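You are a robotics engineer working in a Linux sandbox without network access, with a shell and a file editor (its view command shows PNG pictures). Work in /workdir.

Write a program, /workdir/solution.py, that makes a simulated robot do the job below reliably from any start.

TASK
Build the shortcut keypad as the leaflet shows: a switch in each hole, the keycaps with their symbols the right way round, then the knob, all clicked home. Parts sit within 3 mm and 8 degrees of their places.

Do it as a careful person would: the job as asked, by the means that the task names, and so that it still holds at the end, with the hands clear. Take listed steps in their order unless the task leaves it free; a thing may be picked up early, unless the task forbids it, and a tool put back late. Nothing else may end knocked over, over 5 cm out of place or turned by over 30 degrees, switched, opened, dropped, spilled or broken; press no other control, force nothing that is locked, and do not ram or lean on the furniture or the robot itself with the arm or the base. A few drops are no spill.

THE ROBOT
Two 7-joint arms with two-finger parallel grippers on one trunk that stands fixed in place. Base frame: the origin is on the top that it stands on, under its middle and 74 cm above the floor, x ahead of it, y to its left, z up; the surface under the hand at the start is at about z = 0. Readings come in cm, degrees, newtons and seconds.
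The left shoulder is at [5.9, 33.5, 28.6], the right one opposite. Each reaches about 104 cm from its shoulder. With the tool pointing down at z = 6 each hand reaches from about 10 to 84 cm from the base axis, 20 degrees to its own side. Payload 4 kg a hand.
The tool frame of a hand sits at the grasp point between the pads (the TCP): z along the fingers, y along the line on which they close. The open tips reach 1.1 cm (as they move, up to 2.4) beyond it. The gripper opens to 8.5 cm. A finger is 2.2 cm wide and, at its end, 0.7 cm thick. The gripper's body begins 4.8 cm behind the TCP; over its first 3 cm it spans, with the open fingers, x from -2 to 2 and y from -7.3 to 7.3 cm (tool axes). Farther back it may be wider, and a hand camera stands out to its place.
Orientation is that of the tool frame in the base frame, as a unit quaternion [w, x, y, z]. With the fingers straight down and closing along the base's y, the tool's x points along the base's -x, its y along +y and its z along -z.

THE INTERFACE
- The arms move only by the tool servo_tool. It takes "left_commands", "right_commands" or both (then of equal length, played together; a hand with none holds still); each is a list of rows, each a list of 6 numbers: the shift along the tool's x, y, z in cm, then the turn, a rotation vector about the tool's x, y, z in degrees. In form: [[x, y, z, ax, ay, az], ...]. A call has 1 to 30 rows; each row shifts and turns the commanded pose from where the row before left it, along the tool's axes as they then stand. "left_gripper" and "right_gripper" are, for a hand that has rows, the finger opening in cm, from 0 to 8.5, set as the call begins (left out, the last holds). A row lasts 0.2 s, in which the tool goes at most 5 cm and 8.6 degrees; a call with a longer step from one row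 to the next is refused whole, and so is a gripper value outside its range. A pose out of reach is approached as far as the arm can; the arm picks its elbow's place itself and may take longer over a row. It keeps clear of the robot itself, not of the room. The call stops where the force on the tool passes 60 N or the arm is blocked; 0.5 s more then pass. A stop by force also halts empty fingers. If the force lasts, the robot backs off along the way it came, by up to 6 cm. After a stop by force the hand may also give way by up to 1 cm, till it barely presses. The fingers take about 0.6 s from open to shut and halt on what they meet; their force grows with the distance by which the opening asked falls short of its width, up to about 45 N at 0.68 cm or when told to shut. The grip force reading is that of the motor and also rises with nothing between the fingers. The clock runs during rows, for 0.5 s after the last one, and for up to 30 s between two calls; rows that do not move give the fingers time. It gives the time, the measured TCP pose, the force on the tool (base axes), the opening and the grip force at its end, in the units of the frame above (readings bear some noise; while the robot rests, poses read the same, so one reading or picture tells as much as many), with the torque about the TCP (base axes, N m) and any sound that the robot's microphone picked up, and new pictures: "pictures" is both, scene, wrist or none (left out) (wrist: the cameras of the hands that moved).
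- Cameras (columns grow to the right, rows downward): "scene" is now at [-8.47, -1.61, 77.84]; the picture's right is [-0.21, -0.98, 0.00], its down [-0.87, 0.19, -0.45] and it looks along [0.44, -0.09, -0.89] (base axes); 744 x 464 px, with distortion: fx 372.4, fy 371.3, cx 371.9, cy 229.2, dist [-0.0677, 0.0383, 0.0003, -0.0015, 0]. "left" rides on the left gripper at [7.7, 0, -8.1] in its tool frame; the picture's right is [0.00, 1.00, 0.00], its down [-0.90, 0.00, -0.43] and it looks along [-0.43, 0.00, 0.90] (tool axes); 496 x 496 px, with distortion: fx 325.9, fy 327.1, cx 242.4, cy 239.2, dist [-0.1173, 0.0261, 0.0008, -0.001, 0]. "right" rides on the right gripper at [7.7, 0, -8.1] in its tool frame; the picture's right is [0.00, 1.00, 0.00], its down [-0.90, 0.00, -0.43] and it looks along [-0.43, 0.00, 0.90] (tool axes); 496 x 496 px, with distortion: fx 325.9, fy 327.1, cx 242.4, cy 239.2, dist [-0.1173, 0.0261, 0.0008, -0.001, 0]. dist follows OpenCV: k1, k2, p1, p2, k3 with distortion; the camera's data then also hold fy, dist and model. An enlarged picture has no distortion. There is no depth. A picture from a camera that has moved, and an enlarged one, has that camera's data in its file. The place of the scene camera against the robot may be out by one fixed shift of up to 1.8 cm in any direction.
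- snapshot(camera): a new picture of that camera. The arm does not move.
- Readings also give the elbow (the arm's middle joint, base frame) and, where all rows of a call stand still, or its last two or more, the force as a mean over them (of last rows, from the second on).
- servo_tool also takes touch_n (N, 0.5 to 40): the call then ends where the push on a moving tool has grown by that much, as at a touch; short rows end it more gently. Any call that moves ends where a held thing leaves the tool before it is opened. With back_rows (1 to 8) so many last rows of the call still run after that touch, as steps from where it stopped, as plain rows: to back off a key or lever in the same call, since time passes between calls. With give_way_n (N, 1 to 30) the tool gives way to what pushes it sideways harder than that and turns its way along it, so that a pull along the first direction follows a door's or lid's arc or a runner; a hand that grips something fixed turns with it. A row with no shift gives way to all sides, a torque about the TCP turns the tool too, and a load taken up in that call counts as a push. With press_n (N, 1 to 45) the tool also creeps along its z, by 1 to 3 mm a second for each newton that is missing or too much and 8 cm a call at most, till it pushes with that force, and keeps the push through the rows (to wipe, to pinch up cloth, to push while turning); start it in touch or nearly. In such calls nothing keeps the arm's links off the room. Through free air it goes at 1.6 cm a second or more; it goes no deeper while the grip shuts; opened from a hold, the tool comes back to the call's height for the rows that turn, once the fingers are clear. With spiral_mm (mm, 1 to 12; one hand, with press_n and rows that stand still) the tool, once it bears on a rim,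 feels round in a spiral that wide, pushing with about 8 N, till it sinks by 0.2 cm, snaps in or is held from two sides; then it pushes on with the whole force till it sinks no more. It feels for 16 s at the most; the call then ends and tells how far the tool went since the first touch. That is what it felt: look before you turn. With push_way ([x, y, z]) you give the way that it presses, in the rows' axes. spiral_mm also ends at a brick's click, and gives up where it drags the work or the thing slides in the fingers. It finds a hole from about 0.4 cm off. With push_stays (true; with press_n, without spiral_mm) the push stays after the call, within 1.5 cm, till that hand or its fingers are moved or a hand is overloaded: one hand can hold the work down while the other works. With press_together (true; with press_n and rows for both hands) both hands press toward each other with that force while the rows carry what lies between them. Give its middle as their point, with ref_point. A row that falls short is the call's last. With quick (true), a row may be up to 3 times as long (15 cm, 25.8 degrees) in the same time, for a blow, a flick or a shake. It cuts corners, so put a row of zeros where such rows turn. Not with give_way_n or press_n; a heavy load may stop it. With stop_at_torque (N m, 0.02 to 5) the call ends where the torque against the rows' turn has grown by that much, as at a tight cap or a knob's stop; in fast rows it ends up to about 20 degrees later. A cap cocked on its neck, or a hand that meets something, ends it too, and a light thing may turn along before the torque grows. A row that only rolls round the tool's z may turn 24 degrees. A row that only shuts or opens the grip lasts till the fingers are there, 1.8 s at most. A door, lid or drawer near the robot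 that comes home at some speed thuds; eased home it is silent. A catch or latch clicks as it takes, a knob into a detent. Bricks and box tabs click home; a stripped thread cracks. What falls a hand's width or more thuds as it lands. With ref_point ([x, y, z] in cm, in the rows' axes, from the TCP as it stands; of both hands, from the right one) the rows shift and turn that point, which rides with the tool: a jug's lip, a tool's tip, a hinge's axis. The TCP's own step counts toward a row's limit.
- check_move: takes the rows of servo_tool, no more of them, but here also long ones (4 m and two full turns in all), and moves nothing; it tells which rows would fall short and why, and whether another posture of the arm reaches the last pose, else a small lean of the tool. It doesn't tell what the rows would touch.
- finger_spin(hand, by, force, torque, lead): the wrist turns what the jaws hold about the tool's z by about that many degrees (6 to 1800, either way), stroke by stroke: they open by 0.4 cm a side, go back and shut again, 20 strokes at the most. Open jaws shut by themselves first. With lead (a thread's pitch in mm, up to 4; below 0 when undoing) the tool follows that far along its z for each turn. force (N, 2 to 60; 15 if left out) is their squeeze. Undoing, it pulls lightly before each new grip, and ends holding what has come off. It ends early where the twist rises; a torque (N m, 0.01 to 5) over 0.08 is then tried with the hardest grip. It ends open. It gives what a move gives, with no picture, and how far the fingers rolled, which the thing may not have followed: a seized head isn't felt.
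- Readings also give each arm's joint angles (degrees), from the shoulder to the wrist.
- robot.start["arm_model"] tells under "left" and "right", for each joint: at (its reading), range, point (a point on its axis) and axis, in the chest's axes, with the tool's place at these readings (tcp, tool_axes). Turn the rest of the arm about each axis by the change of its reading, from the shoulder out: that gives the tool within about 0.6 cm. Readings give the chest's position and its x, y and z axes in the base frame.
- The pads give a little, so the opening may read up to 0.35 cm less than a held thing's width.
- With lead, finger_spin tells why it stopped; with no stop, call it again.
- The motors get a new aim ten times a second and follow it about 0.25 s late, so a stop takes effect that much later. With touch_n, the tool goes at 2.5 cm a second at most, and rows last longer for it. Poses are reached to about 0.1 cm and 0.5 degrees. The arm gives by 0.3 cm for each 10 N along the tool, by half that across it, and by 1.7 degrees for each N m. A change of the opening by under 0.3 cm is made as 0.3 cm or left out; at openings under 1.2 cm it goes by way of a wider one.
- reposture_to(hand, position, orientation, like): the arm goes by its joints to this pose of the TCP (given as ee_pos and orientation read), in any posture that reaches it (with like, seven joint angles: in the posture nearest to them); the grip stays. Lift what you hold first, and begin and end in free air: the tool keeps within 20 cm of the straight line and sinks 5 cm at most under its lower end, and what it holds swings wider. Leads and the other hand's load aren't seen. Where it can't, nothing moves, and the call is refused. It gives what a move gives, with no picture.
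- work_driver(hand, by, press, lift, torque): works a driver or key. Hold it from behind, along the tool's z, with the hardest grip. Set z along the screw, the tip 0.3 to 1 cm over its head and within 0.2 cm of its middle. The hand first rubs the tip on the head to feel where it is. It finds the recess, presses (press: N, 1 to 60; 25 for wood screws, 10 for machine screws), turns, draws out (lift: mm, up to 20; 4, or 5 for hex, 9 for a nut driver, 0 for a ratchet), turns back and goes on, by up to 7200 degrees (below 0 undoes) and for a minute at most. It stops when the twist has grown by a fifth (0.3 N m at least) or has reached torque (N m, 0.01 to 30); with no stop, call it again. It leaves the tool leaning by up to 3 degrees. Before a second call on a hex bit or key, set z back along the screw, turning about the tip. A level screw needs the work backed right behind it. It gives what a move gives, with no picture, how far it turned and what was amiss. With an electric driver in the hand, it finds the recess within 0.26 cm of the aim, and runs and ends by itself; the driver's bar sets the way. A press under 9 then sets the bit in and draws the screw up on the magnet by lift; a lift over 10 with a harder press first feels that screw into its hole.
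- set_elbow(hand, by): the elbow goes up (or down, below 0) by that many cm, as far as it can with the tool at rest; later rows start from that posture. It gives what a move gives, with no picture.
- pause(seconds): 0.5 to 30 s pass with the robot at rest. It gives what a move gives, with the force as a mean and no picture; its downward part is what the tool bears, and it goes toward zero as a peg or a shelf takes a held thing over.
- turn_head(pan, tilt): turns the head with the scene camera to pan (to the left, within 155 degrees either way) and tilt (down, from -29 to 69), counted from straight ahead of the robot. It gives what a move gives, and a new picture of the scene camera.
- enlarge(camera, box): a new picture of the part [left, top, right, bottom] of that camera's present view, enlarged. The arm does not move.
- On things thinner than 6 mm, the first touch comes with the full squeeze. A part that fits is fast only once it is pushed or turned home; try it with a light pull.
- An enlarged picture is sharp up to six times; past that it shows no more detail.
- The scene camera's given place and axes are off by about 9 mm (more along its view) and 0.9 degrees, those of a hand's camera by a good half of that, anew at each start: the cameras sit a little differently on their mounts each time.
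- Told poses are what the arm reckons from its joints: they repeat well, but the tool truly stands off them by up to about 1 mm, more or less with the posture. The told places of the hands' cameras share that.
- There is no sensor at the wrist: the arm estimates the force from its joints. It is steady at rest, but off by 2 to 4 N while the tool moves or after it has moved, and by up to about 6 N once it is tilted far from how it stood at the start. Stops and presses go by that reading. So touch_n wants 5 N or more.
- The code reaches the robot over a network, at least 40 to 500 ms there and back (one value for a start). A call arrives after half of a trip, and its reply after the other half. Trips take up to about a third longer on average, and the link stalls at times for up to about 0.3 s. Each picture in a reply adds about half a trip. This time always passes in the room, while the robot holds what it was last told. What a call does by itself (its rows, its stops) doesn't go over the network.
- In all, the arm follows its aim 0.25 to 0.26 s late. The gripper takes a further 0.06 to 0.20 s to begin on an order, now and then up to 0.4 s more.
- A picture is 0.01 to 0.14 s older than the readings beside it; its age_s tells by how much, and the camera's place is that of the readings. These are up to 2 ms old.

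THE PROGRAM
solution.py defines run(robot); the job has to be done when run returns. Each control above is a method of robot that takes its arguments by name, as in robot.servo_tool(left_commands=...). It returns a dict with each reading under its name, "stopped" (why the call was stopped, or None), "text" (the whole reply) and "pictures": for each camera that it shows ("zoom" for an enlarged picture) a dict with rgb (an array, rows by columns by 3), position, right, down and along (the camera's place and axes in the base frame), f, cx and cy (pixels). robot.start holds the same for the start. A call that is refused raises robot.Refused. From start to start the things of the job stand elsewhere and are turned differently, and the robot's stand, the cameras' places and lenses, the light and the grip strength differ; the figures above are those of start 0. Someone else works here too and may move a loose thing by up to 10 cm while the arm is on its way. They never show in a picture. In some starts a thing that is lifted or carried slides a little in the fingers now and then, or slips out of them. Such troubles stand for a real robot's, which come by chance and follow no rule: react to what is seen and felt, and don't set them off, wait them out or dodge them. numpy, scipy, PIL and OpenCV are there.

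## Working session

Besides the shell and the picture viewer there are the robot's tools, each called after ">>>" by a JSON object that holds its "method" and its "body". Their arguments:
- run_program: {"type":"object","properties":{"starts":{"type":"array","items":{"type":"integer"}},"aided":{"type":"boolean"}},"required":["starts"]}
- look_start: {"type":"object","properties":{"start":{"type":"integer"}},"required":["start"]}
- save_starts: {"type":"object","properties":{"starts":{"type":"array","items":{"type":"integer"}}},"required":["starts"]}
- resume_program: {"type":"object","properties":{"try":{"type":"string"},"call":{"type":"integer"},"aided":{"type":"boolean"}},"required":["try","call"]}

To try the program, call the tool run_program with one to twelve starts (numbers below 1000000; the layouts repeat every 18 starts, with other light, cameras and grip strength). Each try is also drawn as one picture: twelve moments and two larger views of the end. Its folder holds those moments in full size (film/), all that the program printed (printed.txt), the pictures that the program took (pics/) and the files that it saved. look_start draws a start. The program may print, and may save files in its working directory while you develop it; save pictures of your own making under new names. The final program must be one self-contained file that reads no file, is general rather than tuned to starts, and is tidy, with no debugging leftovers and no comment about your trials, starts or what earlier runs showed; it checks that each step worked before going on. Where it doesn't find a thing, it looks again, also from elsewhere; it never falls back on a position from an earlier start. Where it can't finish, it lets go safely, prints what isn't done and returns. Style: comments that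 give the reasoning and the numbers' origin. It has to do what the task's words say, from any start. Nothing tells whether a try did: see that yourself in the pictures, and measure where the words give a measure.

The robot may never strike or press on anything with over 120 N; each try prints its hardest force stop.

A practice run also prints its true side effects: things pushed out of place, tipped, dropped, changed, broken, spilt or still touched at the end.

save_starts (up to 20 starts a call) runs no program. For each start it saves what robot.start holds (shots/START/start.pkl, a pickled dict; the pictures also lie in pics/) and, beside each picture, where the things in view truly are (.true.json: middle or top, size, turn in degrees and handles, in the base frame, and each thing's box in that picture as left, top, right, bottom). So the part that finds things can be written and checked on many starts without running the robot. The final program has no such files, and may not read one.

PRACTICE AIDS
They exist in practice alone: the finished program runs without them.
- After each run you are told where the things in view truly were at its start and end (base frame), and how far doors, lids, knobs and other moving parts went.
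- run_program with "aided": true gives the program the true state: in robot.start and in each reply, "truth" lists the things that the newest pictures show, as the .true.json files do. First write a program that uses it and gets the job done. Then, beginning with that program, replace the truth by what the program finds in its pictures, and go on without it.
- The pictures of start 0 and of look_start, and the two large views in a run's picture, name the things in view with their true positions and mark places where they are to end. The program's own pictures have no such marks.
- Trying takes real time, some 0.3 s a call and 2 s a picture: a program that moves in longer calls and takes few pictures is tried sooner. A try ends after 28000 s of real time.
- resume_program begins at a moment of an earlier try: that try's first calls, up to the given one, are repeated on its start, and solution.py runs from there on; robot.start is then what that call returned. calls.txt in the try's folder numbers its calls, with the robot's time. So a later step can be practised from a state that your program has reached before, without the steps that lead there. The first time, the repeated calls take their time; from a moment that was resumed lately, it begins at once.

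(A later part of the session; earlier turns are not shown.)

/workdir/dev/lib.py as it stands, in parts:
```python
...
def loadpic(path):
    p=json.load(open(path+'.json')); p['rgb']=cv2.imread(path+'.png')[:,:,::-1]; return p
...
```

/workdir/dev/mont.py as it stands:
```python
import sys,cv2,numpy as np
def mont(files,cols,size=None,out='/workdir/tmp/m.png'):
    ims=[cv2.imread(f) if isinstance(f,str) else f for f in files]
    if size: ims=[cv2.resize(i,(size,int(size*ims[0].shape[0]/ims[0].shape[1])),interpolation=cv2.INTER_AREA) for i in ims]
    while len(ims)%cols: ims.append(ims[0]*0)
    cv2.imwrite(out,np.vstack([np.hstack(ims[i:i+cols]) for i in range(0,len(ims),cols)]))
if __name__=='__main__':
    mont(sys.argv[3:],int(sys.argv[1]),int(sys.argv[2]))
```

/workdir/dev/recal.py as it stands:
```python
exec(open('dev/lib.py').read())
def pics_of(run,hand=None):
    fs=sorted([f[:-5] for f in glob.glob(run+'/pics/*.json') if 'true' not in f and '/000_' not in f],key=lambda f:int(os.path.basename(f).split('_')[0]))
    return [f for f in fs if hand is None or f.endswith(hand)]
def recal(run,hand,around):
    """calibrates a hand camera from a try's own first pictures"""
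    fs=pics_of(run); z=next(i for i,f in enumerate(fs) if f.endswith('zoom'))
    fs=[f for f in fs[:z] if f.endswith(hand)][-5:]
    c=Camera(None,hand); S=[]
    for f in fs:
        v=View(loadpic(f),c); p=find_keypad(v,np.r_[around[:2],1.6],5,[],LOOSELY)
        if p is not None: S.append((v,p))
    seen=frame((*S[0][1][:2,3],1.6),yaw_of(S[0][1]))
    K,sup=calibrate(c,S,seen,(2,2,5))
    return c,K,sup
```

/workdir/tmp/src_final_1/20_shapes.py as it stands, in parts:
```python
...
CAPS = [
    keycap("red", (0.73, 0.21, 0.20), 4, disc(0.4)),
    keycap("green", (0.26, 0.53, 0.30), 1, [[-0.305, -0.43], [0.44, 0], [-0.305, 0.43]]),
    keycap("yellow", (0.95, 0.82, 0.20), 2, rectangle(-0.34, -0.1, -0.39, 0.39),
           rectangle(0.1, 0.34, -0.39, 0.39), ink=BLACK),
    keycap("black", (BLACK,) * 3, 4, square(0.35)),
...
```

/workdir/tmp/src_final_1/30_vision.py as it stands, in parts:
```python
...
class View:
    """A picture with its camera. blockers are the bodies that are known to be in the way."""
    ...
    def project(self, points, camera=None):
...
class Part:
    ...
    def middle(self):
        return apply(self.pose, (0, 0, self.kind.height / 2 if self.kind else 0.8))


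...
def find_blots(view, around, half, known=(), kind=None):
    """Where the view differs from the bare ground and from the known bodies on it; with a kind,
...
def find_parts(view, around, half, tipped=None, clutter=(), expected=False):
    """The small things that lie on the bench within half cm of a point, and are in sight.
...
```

View /workdir/tmp/m.png

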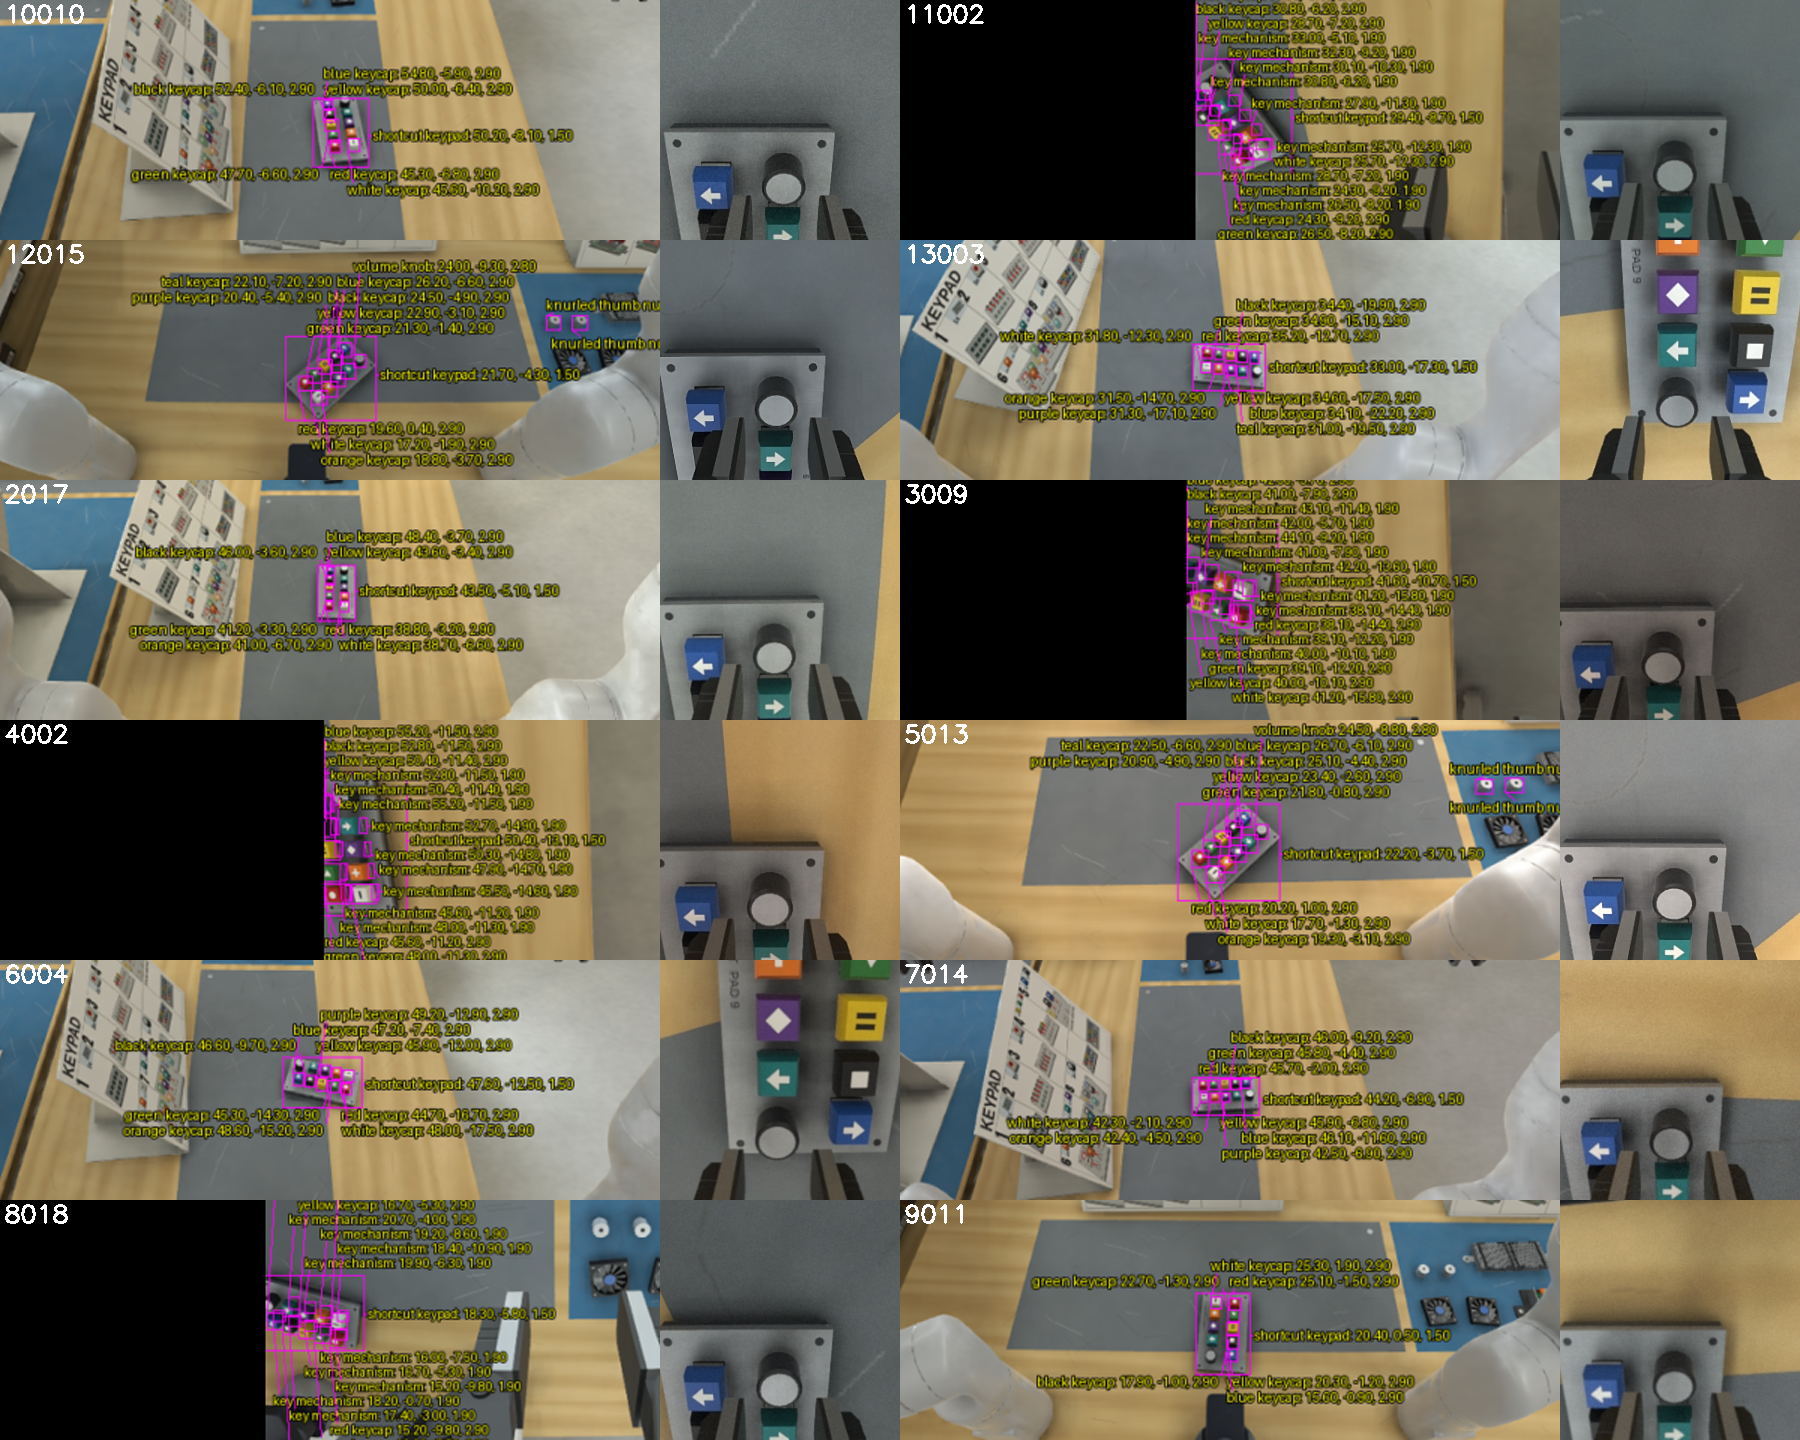

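```bash
cd /workdir && P=runs/032_start8018/pics; python dev/mont.py 4 480 $P/910_right.png $P/912_right.png $P/916_right.png $P/1328_right.png $P/1330_right.png $P/1334_right.png $P/2160_right.png $P/2162_right.png $P/2166_right.png $P/2741_left.png $P/2743_left.png $P/3131_left.png; cp tmp/m.png tmp/m1.png
P=runs/032_start4002/pics; python dev/mont.py 4 480 $P/032_left.png $P/041_left.png $P/048_left.png $P/052_left.png $P/059_left.png $P/064_left.png $P/069_left.png $P/078_left.png; cp tmp/m.png tmp/m2.png
python - <<'E'
import itertools
L=[l.split() for l in open('runs/032_start8018/calls.txt') if l.split()[0].isdigit()]
out=[]
for k,g in itertools.groupby(L[440:3100],key=lambda l:l[-1]):
    g=list(g); out.append(f'{g[0][0]}@{g[0][1]}:{k[:5]}x{len(g)}')
print(' '.join(out))
E
```

```text
441@559.9:servox1 442@561.0:pausex1 443@561.0:snapsx1 444@562.5:servox5 449@569.6:checkx1 450@571.6:servox2 452@573.6:checkx408 860@616.6:servox2 862@619.6:pausex1 863@619.7:snapsx1 864@621.2:pausex1 865@621.3:snapsx1 866@623.2:servox2 868@625.5:pausex1 869@625.5:snapsx1 870@626.3:checkx1 871@628.0:servox2 873@629.9:checkx403 1276@672.3:servox2 1278@675.4:pausex1 1279@675.4:snapsx1 1280@676.9:pausex1 1281@677.0:snapsx1 1282@678.8:servox2 1284@681.1:pausex1 1285@681.1:snapsx1 1286@681.9:checkx1 1287@683.7:servox2 1289@685.5:checkx400 1689@727.5:servox2 1691@730.5:pausex1 1692@730.5:snapsx1 1693@732.1:pausex1 1694@732.2:snapsx1 1695@734.0:servox2 1697@736.3:pausex1 1698@736.4:snapsx1 1699@737.2:checkx1 1700@738.9:servox2 1702@741.0:checkx403 2105@782.8:servox2 2107@785.8:pausex1 2108@785.9:snapsx1 2109@787.4:pausex1 2110@787.5:snapsx1 2111@789.3:servox2 2113@791.5:pausex1 2114@791.6:snapsx1 2115@792.4:checkx1 2116@794.2:servox2 2118@796.0:checkx567 2685@851.7:servox2 2687@855.5:pausex1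 2688@855.5:snapsx1 2689@857.4:pausex1 2690@857.5:snapsx1 2691@858.3:checkx369 3060@895.7:servox7 3067@907.1:checkx1 3068@909.6:servox4 3072@917.2:checkx1 3073@918.6:servox2 3075@921.2:pausex1 3076@921.3:snapsx1 3077@921.9:checkx2 3079@923.9:servox2 3081@927.0:pausex1 3082@927.0:snapsx1 3083@927.9:checkx2 3085@928.9:servox5 3090@936.6:checkx1 3091@938.6:servox2 3093@941.7:pausex1 3094@941.7:enlarx1 3095@942.9:pausex1 3096@943.0:snapsx1 3097@944.5:servox4
```

View /workdir/tmp/m1.png

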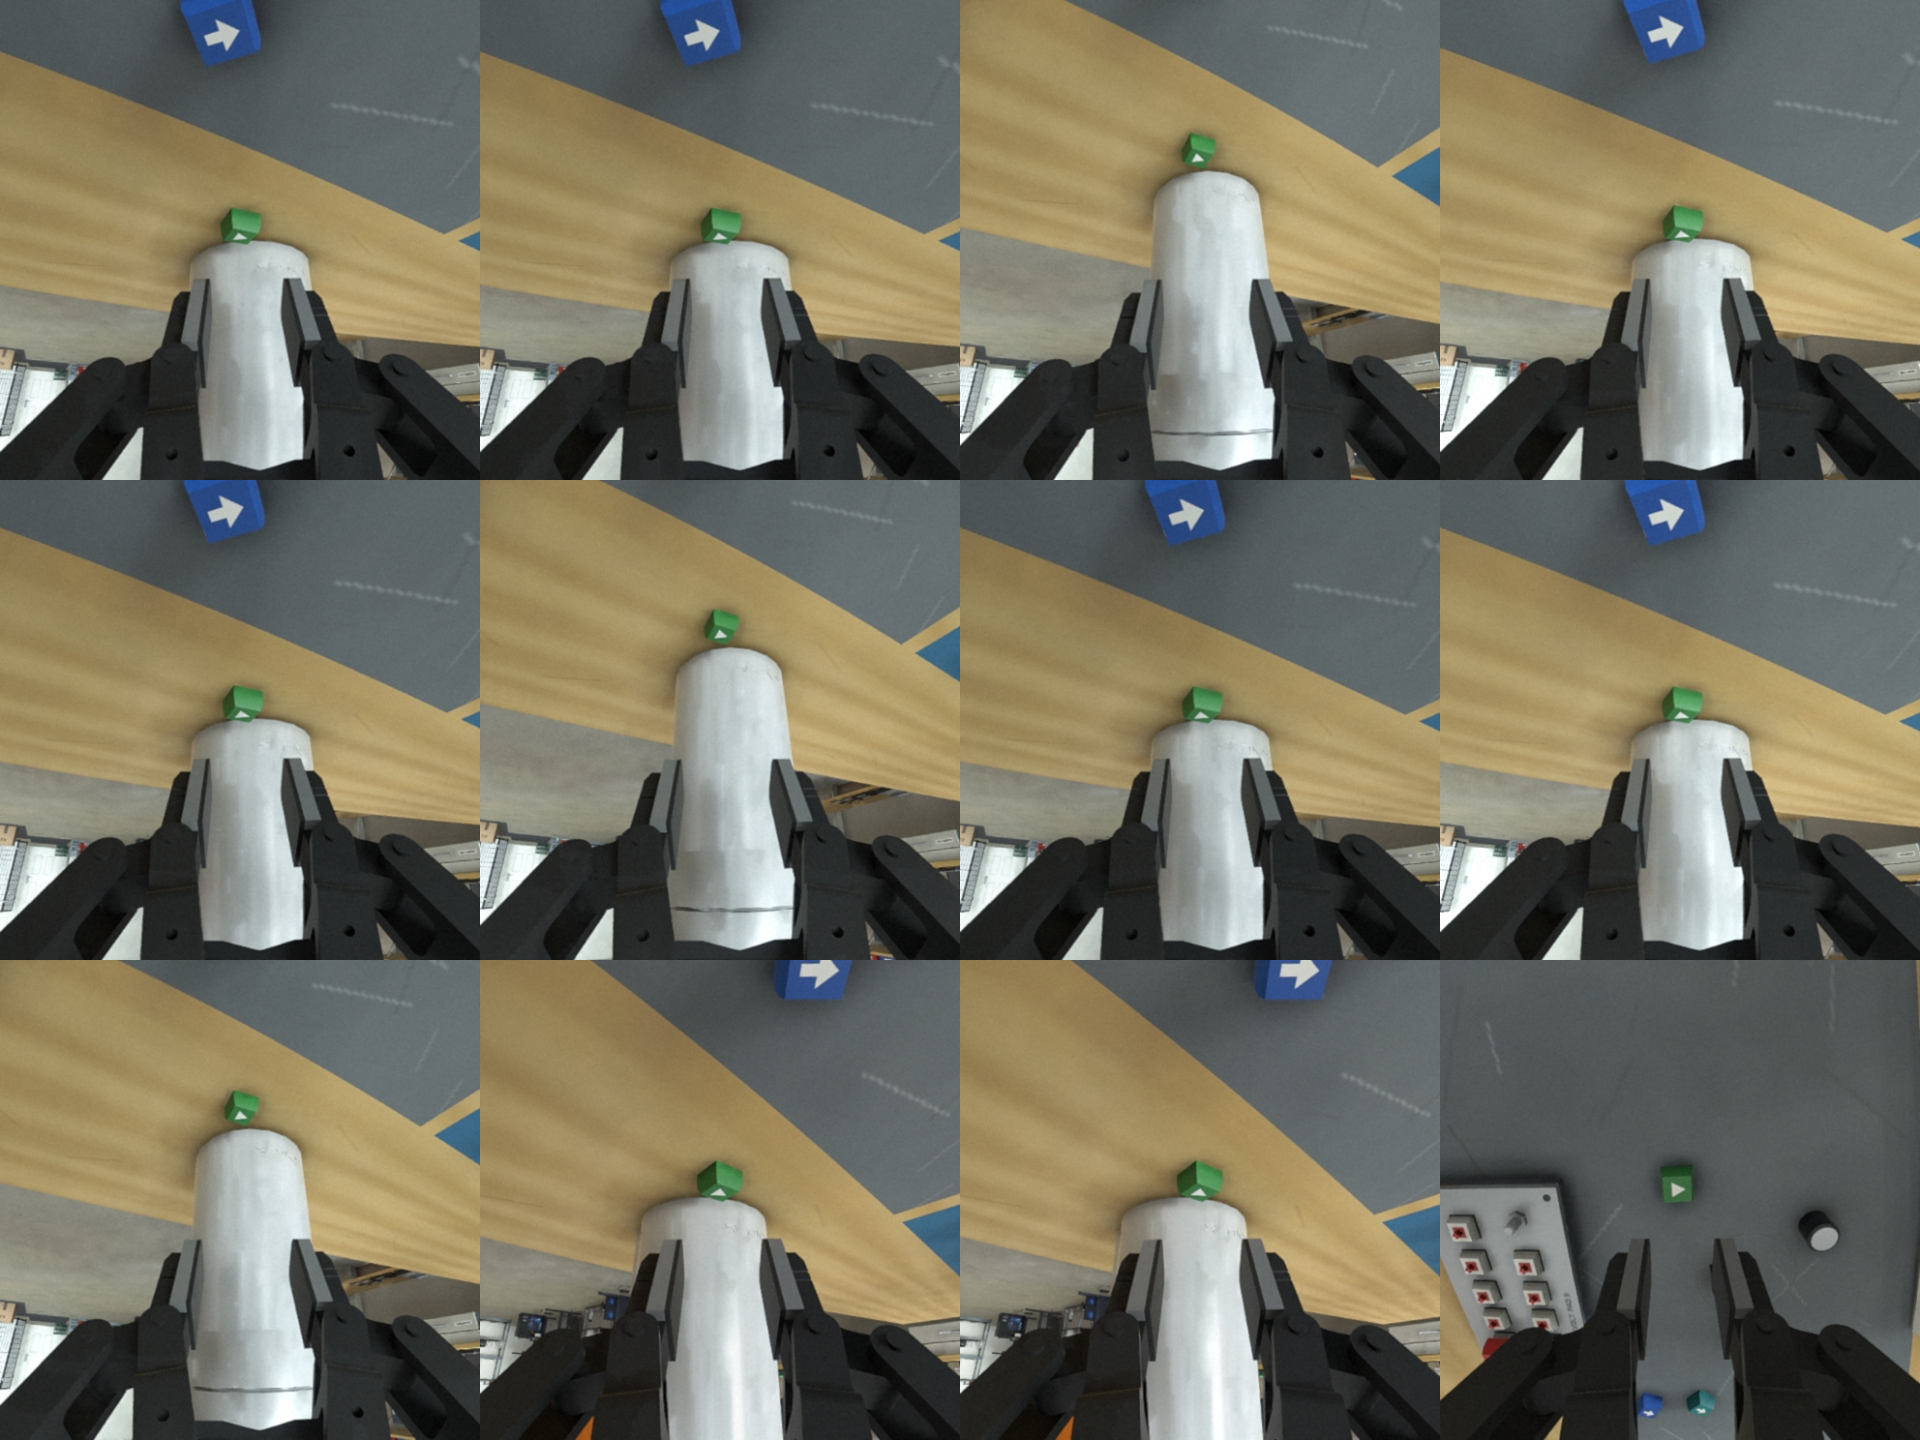

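View /workdir/tmp/m2.png

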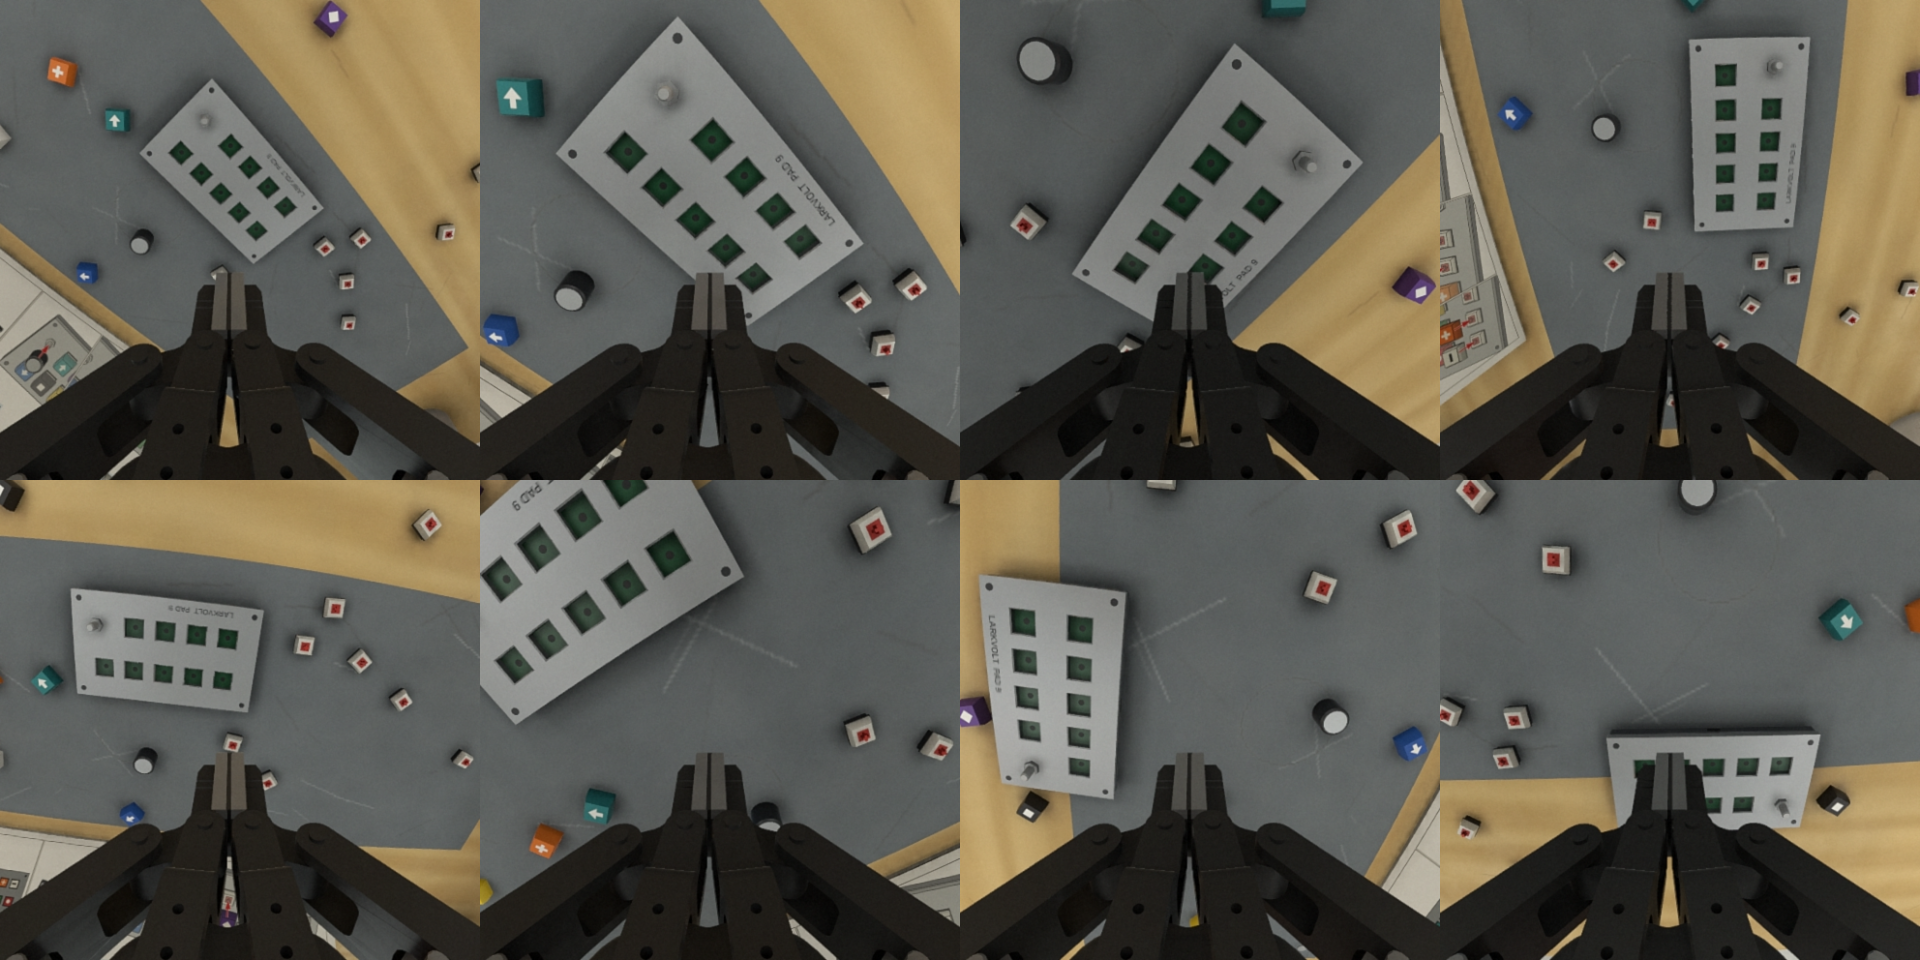

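```bash
cd /workdir && cat > tmp/t.py <<'E'
exec(open('dev/recal.py').read())
import copy
for run,sets in (('runs/032_start8018',(('right',['910_right','916_right','1328_right','2160_right']),('left',['2741_left']))),('runs/031_start602',(('right',['944_right']),))):
  for hand,names in sets:
    LEVEL=0
    c,K,sup=recal(run,hand,(18.4,-5.8)); print(hand,K[:3,3].round(2),sup,c.white)
    for n in names:
        v=View(loadpic(run+'/pics/'+n),c)
        P=np.array([11.9,-28.7,0.63]); LEVEL=3
        print(n,v.project(P).round())
        r=find_parts(v,P,11,CAPS[1],expected=True)
        print([(p.kind and p.kind.name,p.middle.round(1).tolist(),round(p.score,2)) for p in r])
        if n in('910_right','944_right'):
            top,bare,heat=find_blots.dbg
            cv2.imwrite(f'tmp/b{n}.png',cv2.resize(np.hstack([top[...,::-1],bare[...,::-1],np.dstack([heat*500]*3)]).clip(0,255).astype(np.uint8),None,fx=2,fy=2))
E
python tmp/t.py 2>&1 | cut -c1-330; python dev/mont.py 1 1680 tmp/b910_right.png tmp/b944_right.png
```

```text
right [18.46 -5.89  1.6 ] 0.9733563899868247 199.82832052733545
910_right [247. 234.]
[(None, [11.6, -28.5, 0.8], 0.0)]
916_right [245. 156.]
   blot [ 11.6 -28.5] [('green ', 0, 0.77, (0.54, 0.97, [0.8, 0.73, 0.69, 0.73])), ('green ', 0, 0.76, (0.51, 0.96, [0.8, 0.74, 0.69, 0.73]))]
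[('green keycap', [11.9, -28.8, 0.6], 0.77)]
1328_right [249. 232.]
[(None, [11.5, -28.7, 0.8], 0.0)]
2160_right [248. 233.]
[(None, [11.6, -28.5, 0.8], 0.0)]
left [18.26 -5.81  1.6 ] 0.9407903780068729 190.13635001403142
2741_left [249. 229.]
   blot [ 11.7 -27.9] [('green ', 0, 0.72, (0.48, 0.93, [0.74, 0.69, 0.66, 0.68])), ('green ', 0, 0.72, (0.47, 0.93, [0.74, 0.69, 0.66, 0.68]))]
[('green keycap', [11.7, -28.7, 0.6], 0.72), (None, [7.8, -37.9, 0.8], 0.0)]
right [18.33 -5.83  1.6 ] 0.968164205974416 221.9691294621322
944_right [247. 232.]
   blot [ 11.9 -27.9] [('green ', 0, 0.81, (0.61, 0.94, [0.88, 0.81, 0.76, 0.81])), ('green ', 0, 0.79, (0.56, 0.93, [0.88, 0.81, 0.77, 0.8]))]
   blot [ 13.1 -28.2] [('green ', 0, 0.76, (0.46, 0.93, [0.88, 0.81, 0.77, 0.8])), ('green ', 0, 0.74, (0.4, 0.94, [0.88, 0.81, 0.76, 0.81]))]
[('green keycap', [11.7, -28.8, 0.6], 0.81)]
```

View /workdir/tmp/m.png

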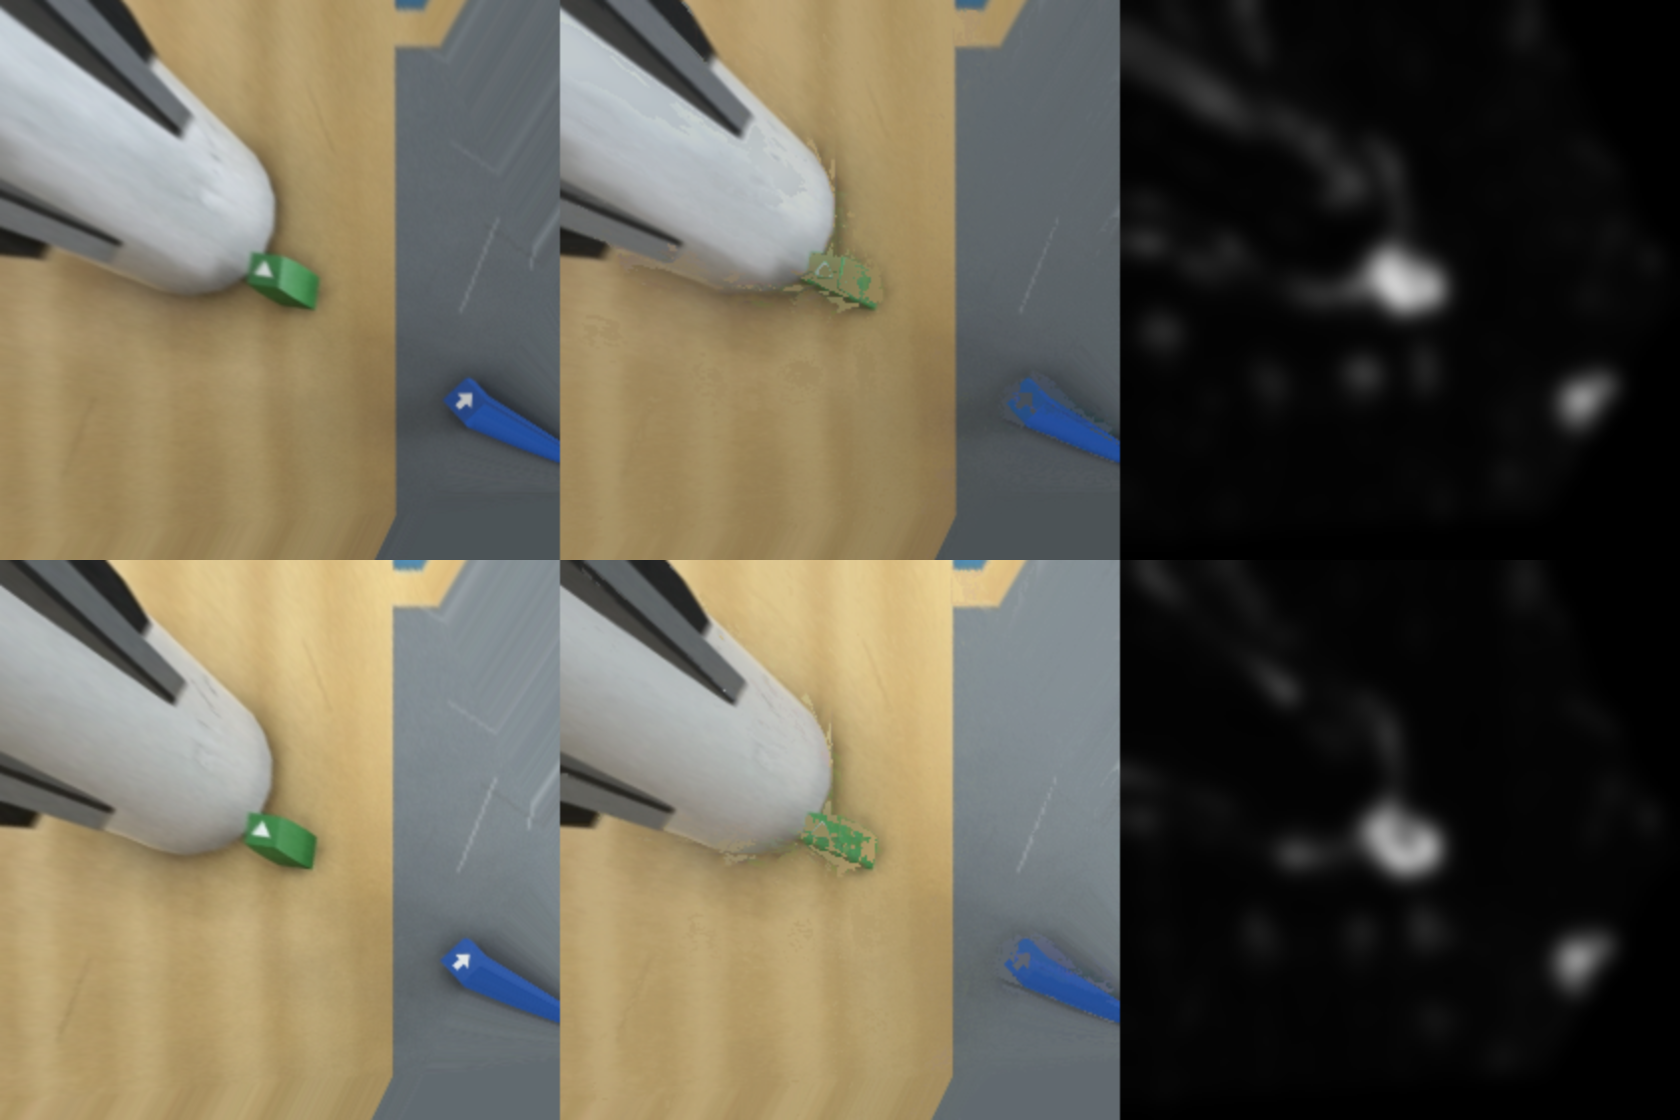

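```bash
cd /workdir && P=runs/032_start12015/pics; python dev/mont.py 4 480 $P/268_right.png $P/282_right.png $P/284_right.png $P/302_right.png $P/457_left.png $P/461_left.png $P/636_left.png $P/643_left.png $P/649_left.png $P/667_right.png $P/692_right.png $P/697_right.png $P/805_left.png $P/807_left.png $P/811_left.png $P/818_left.png
```

```text
(no output)
```

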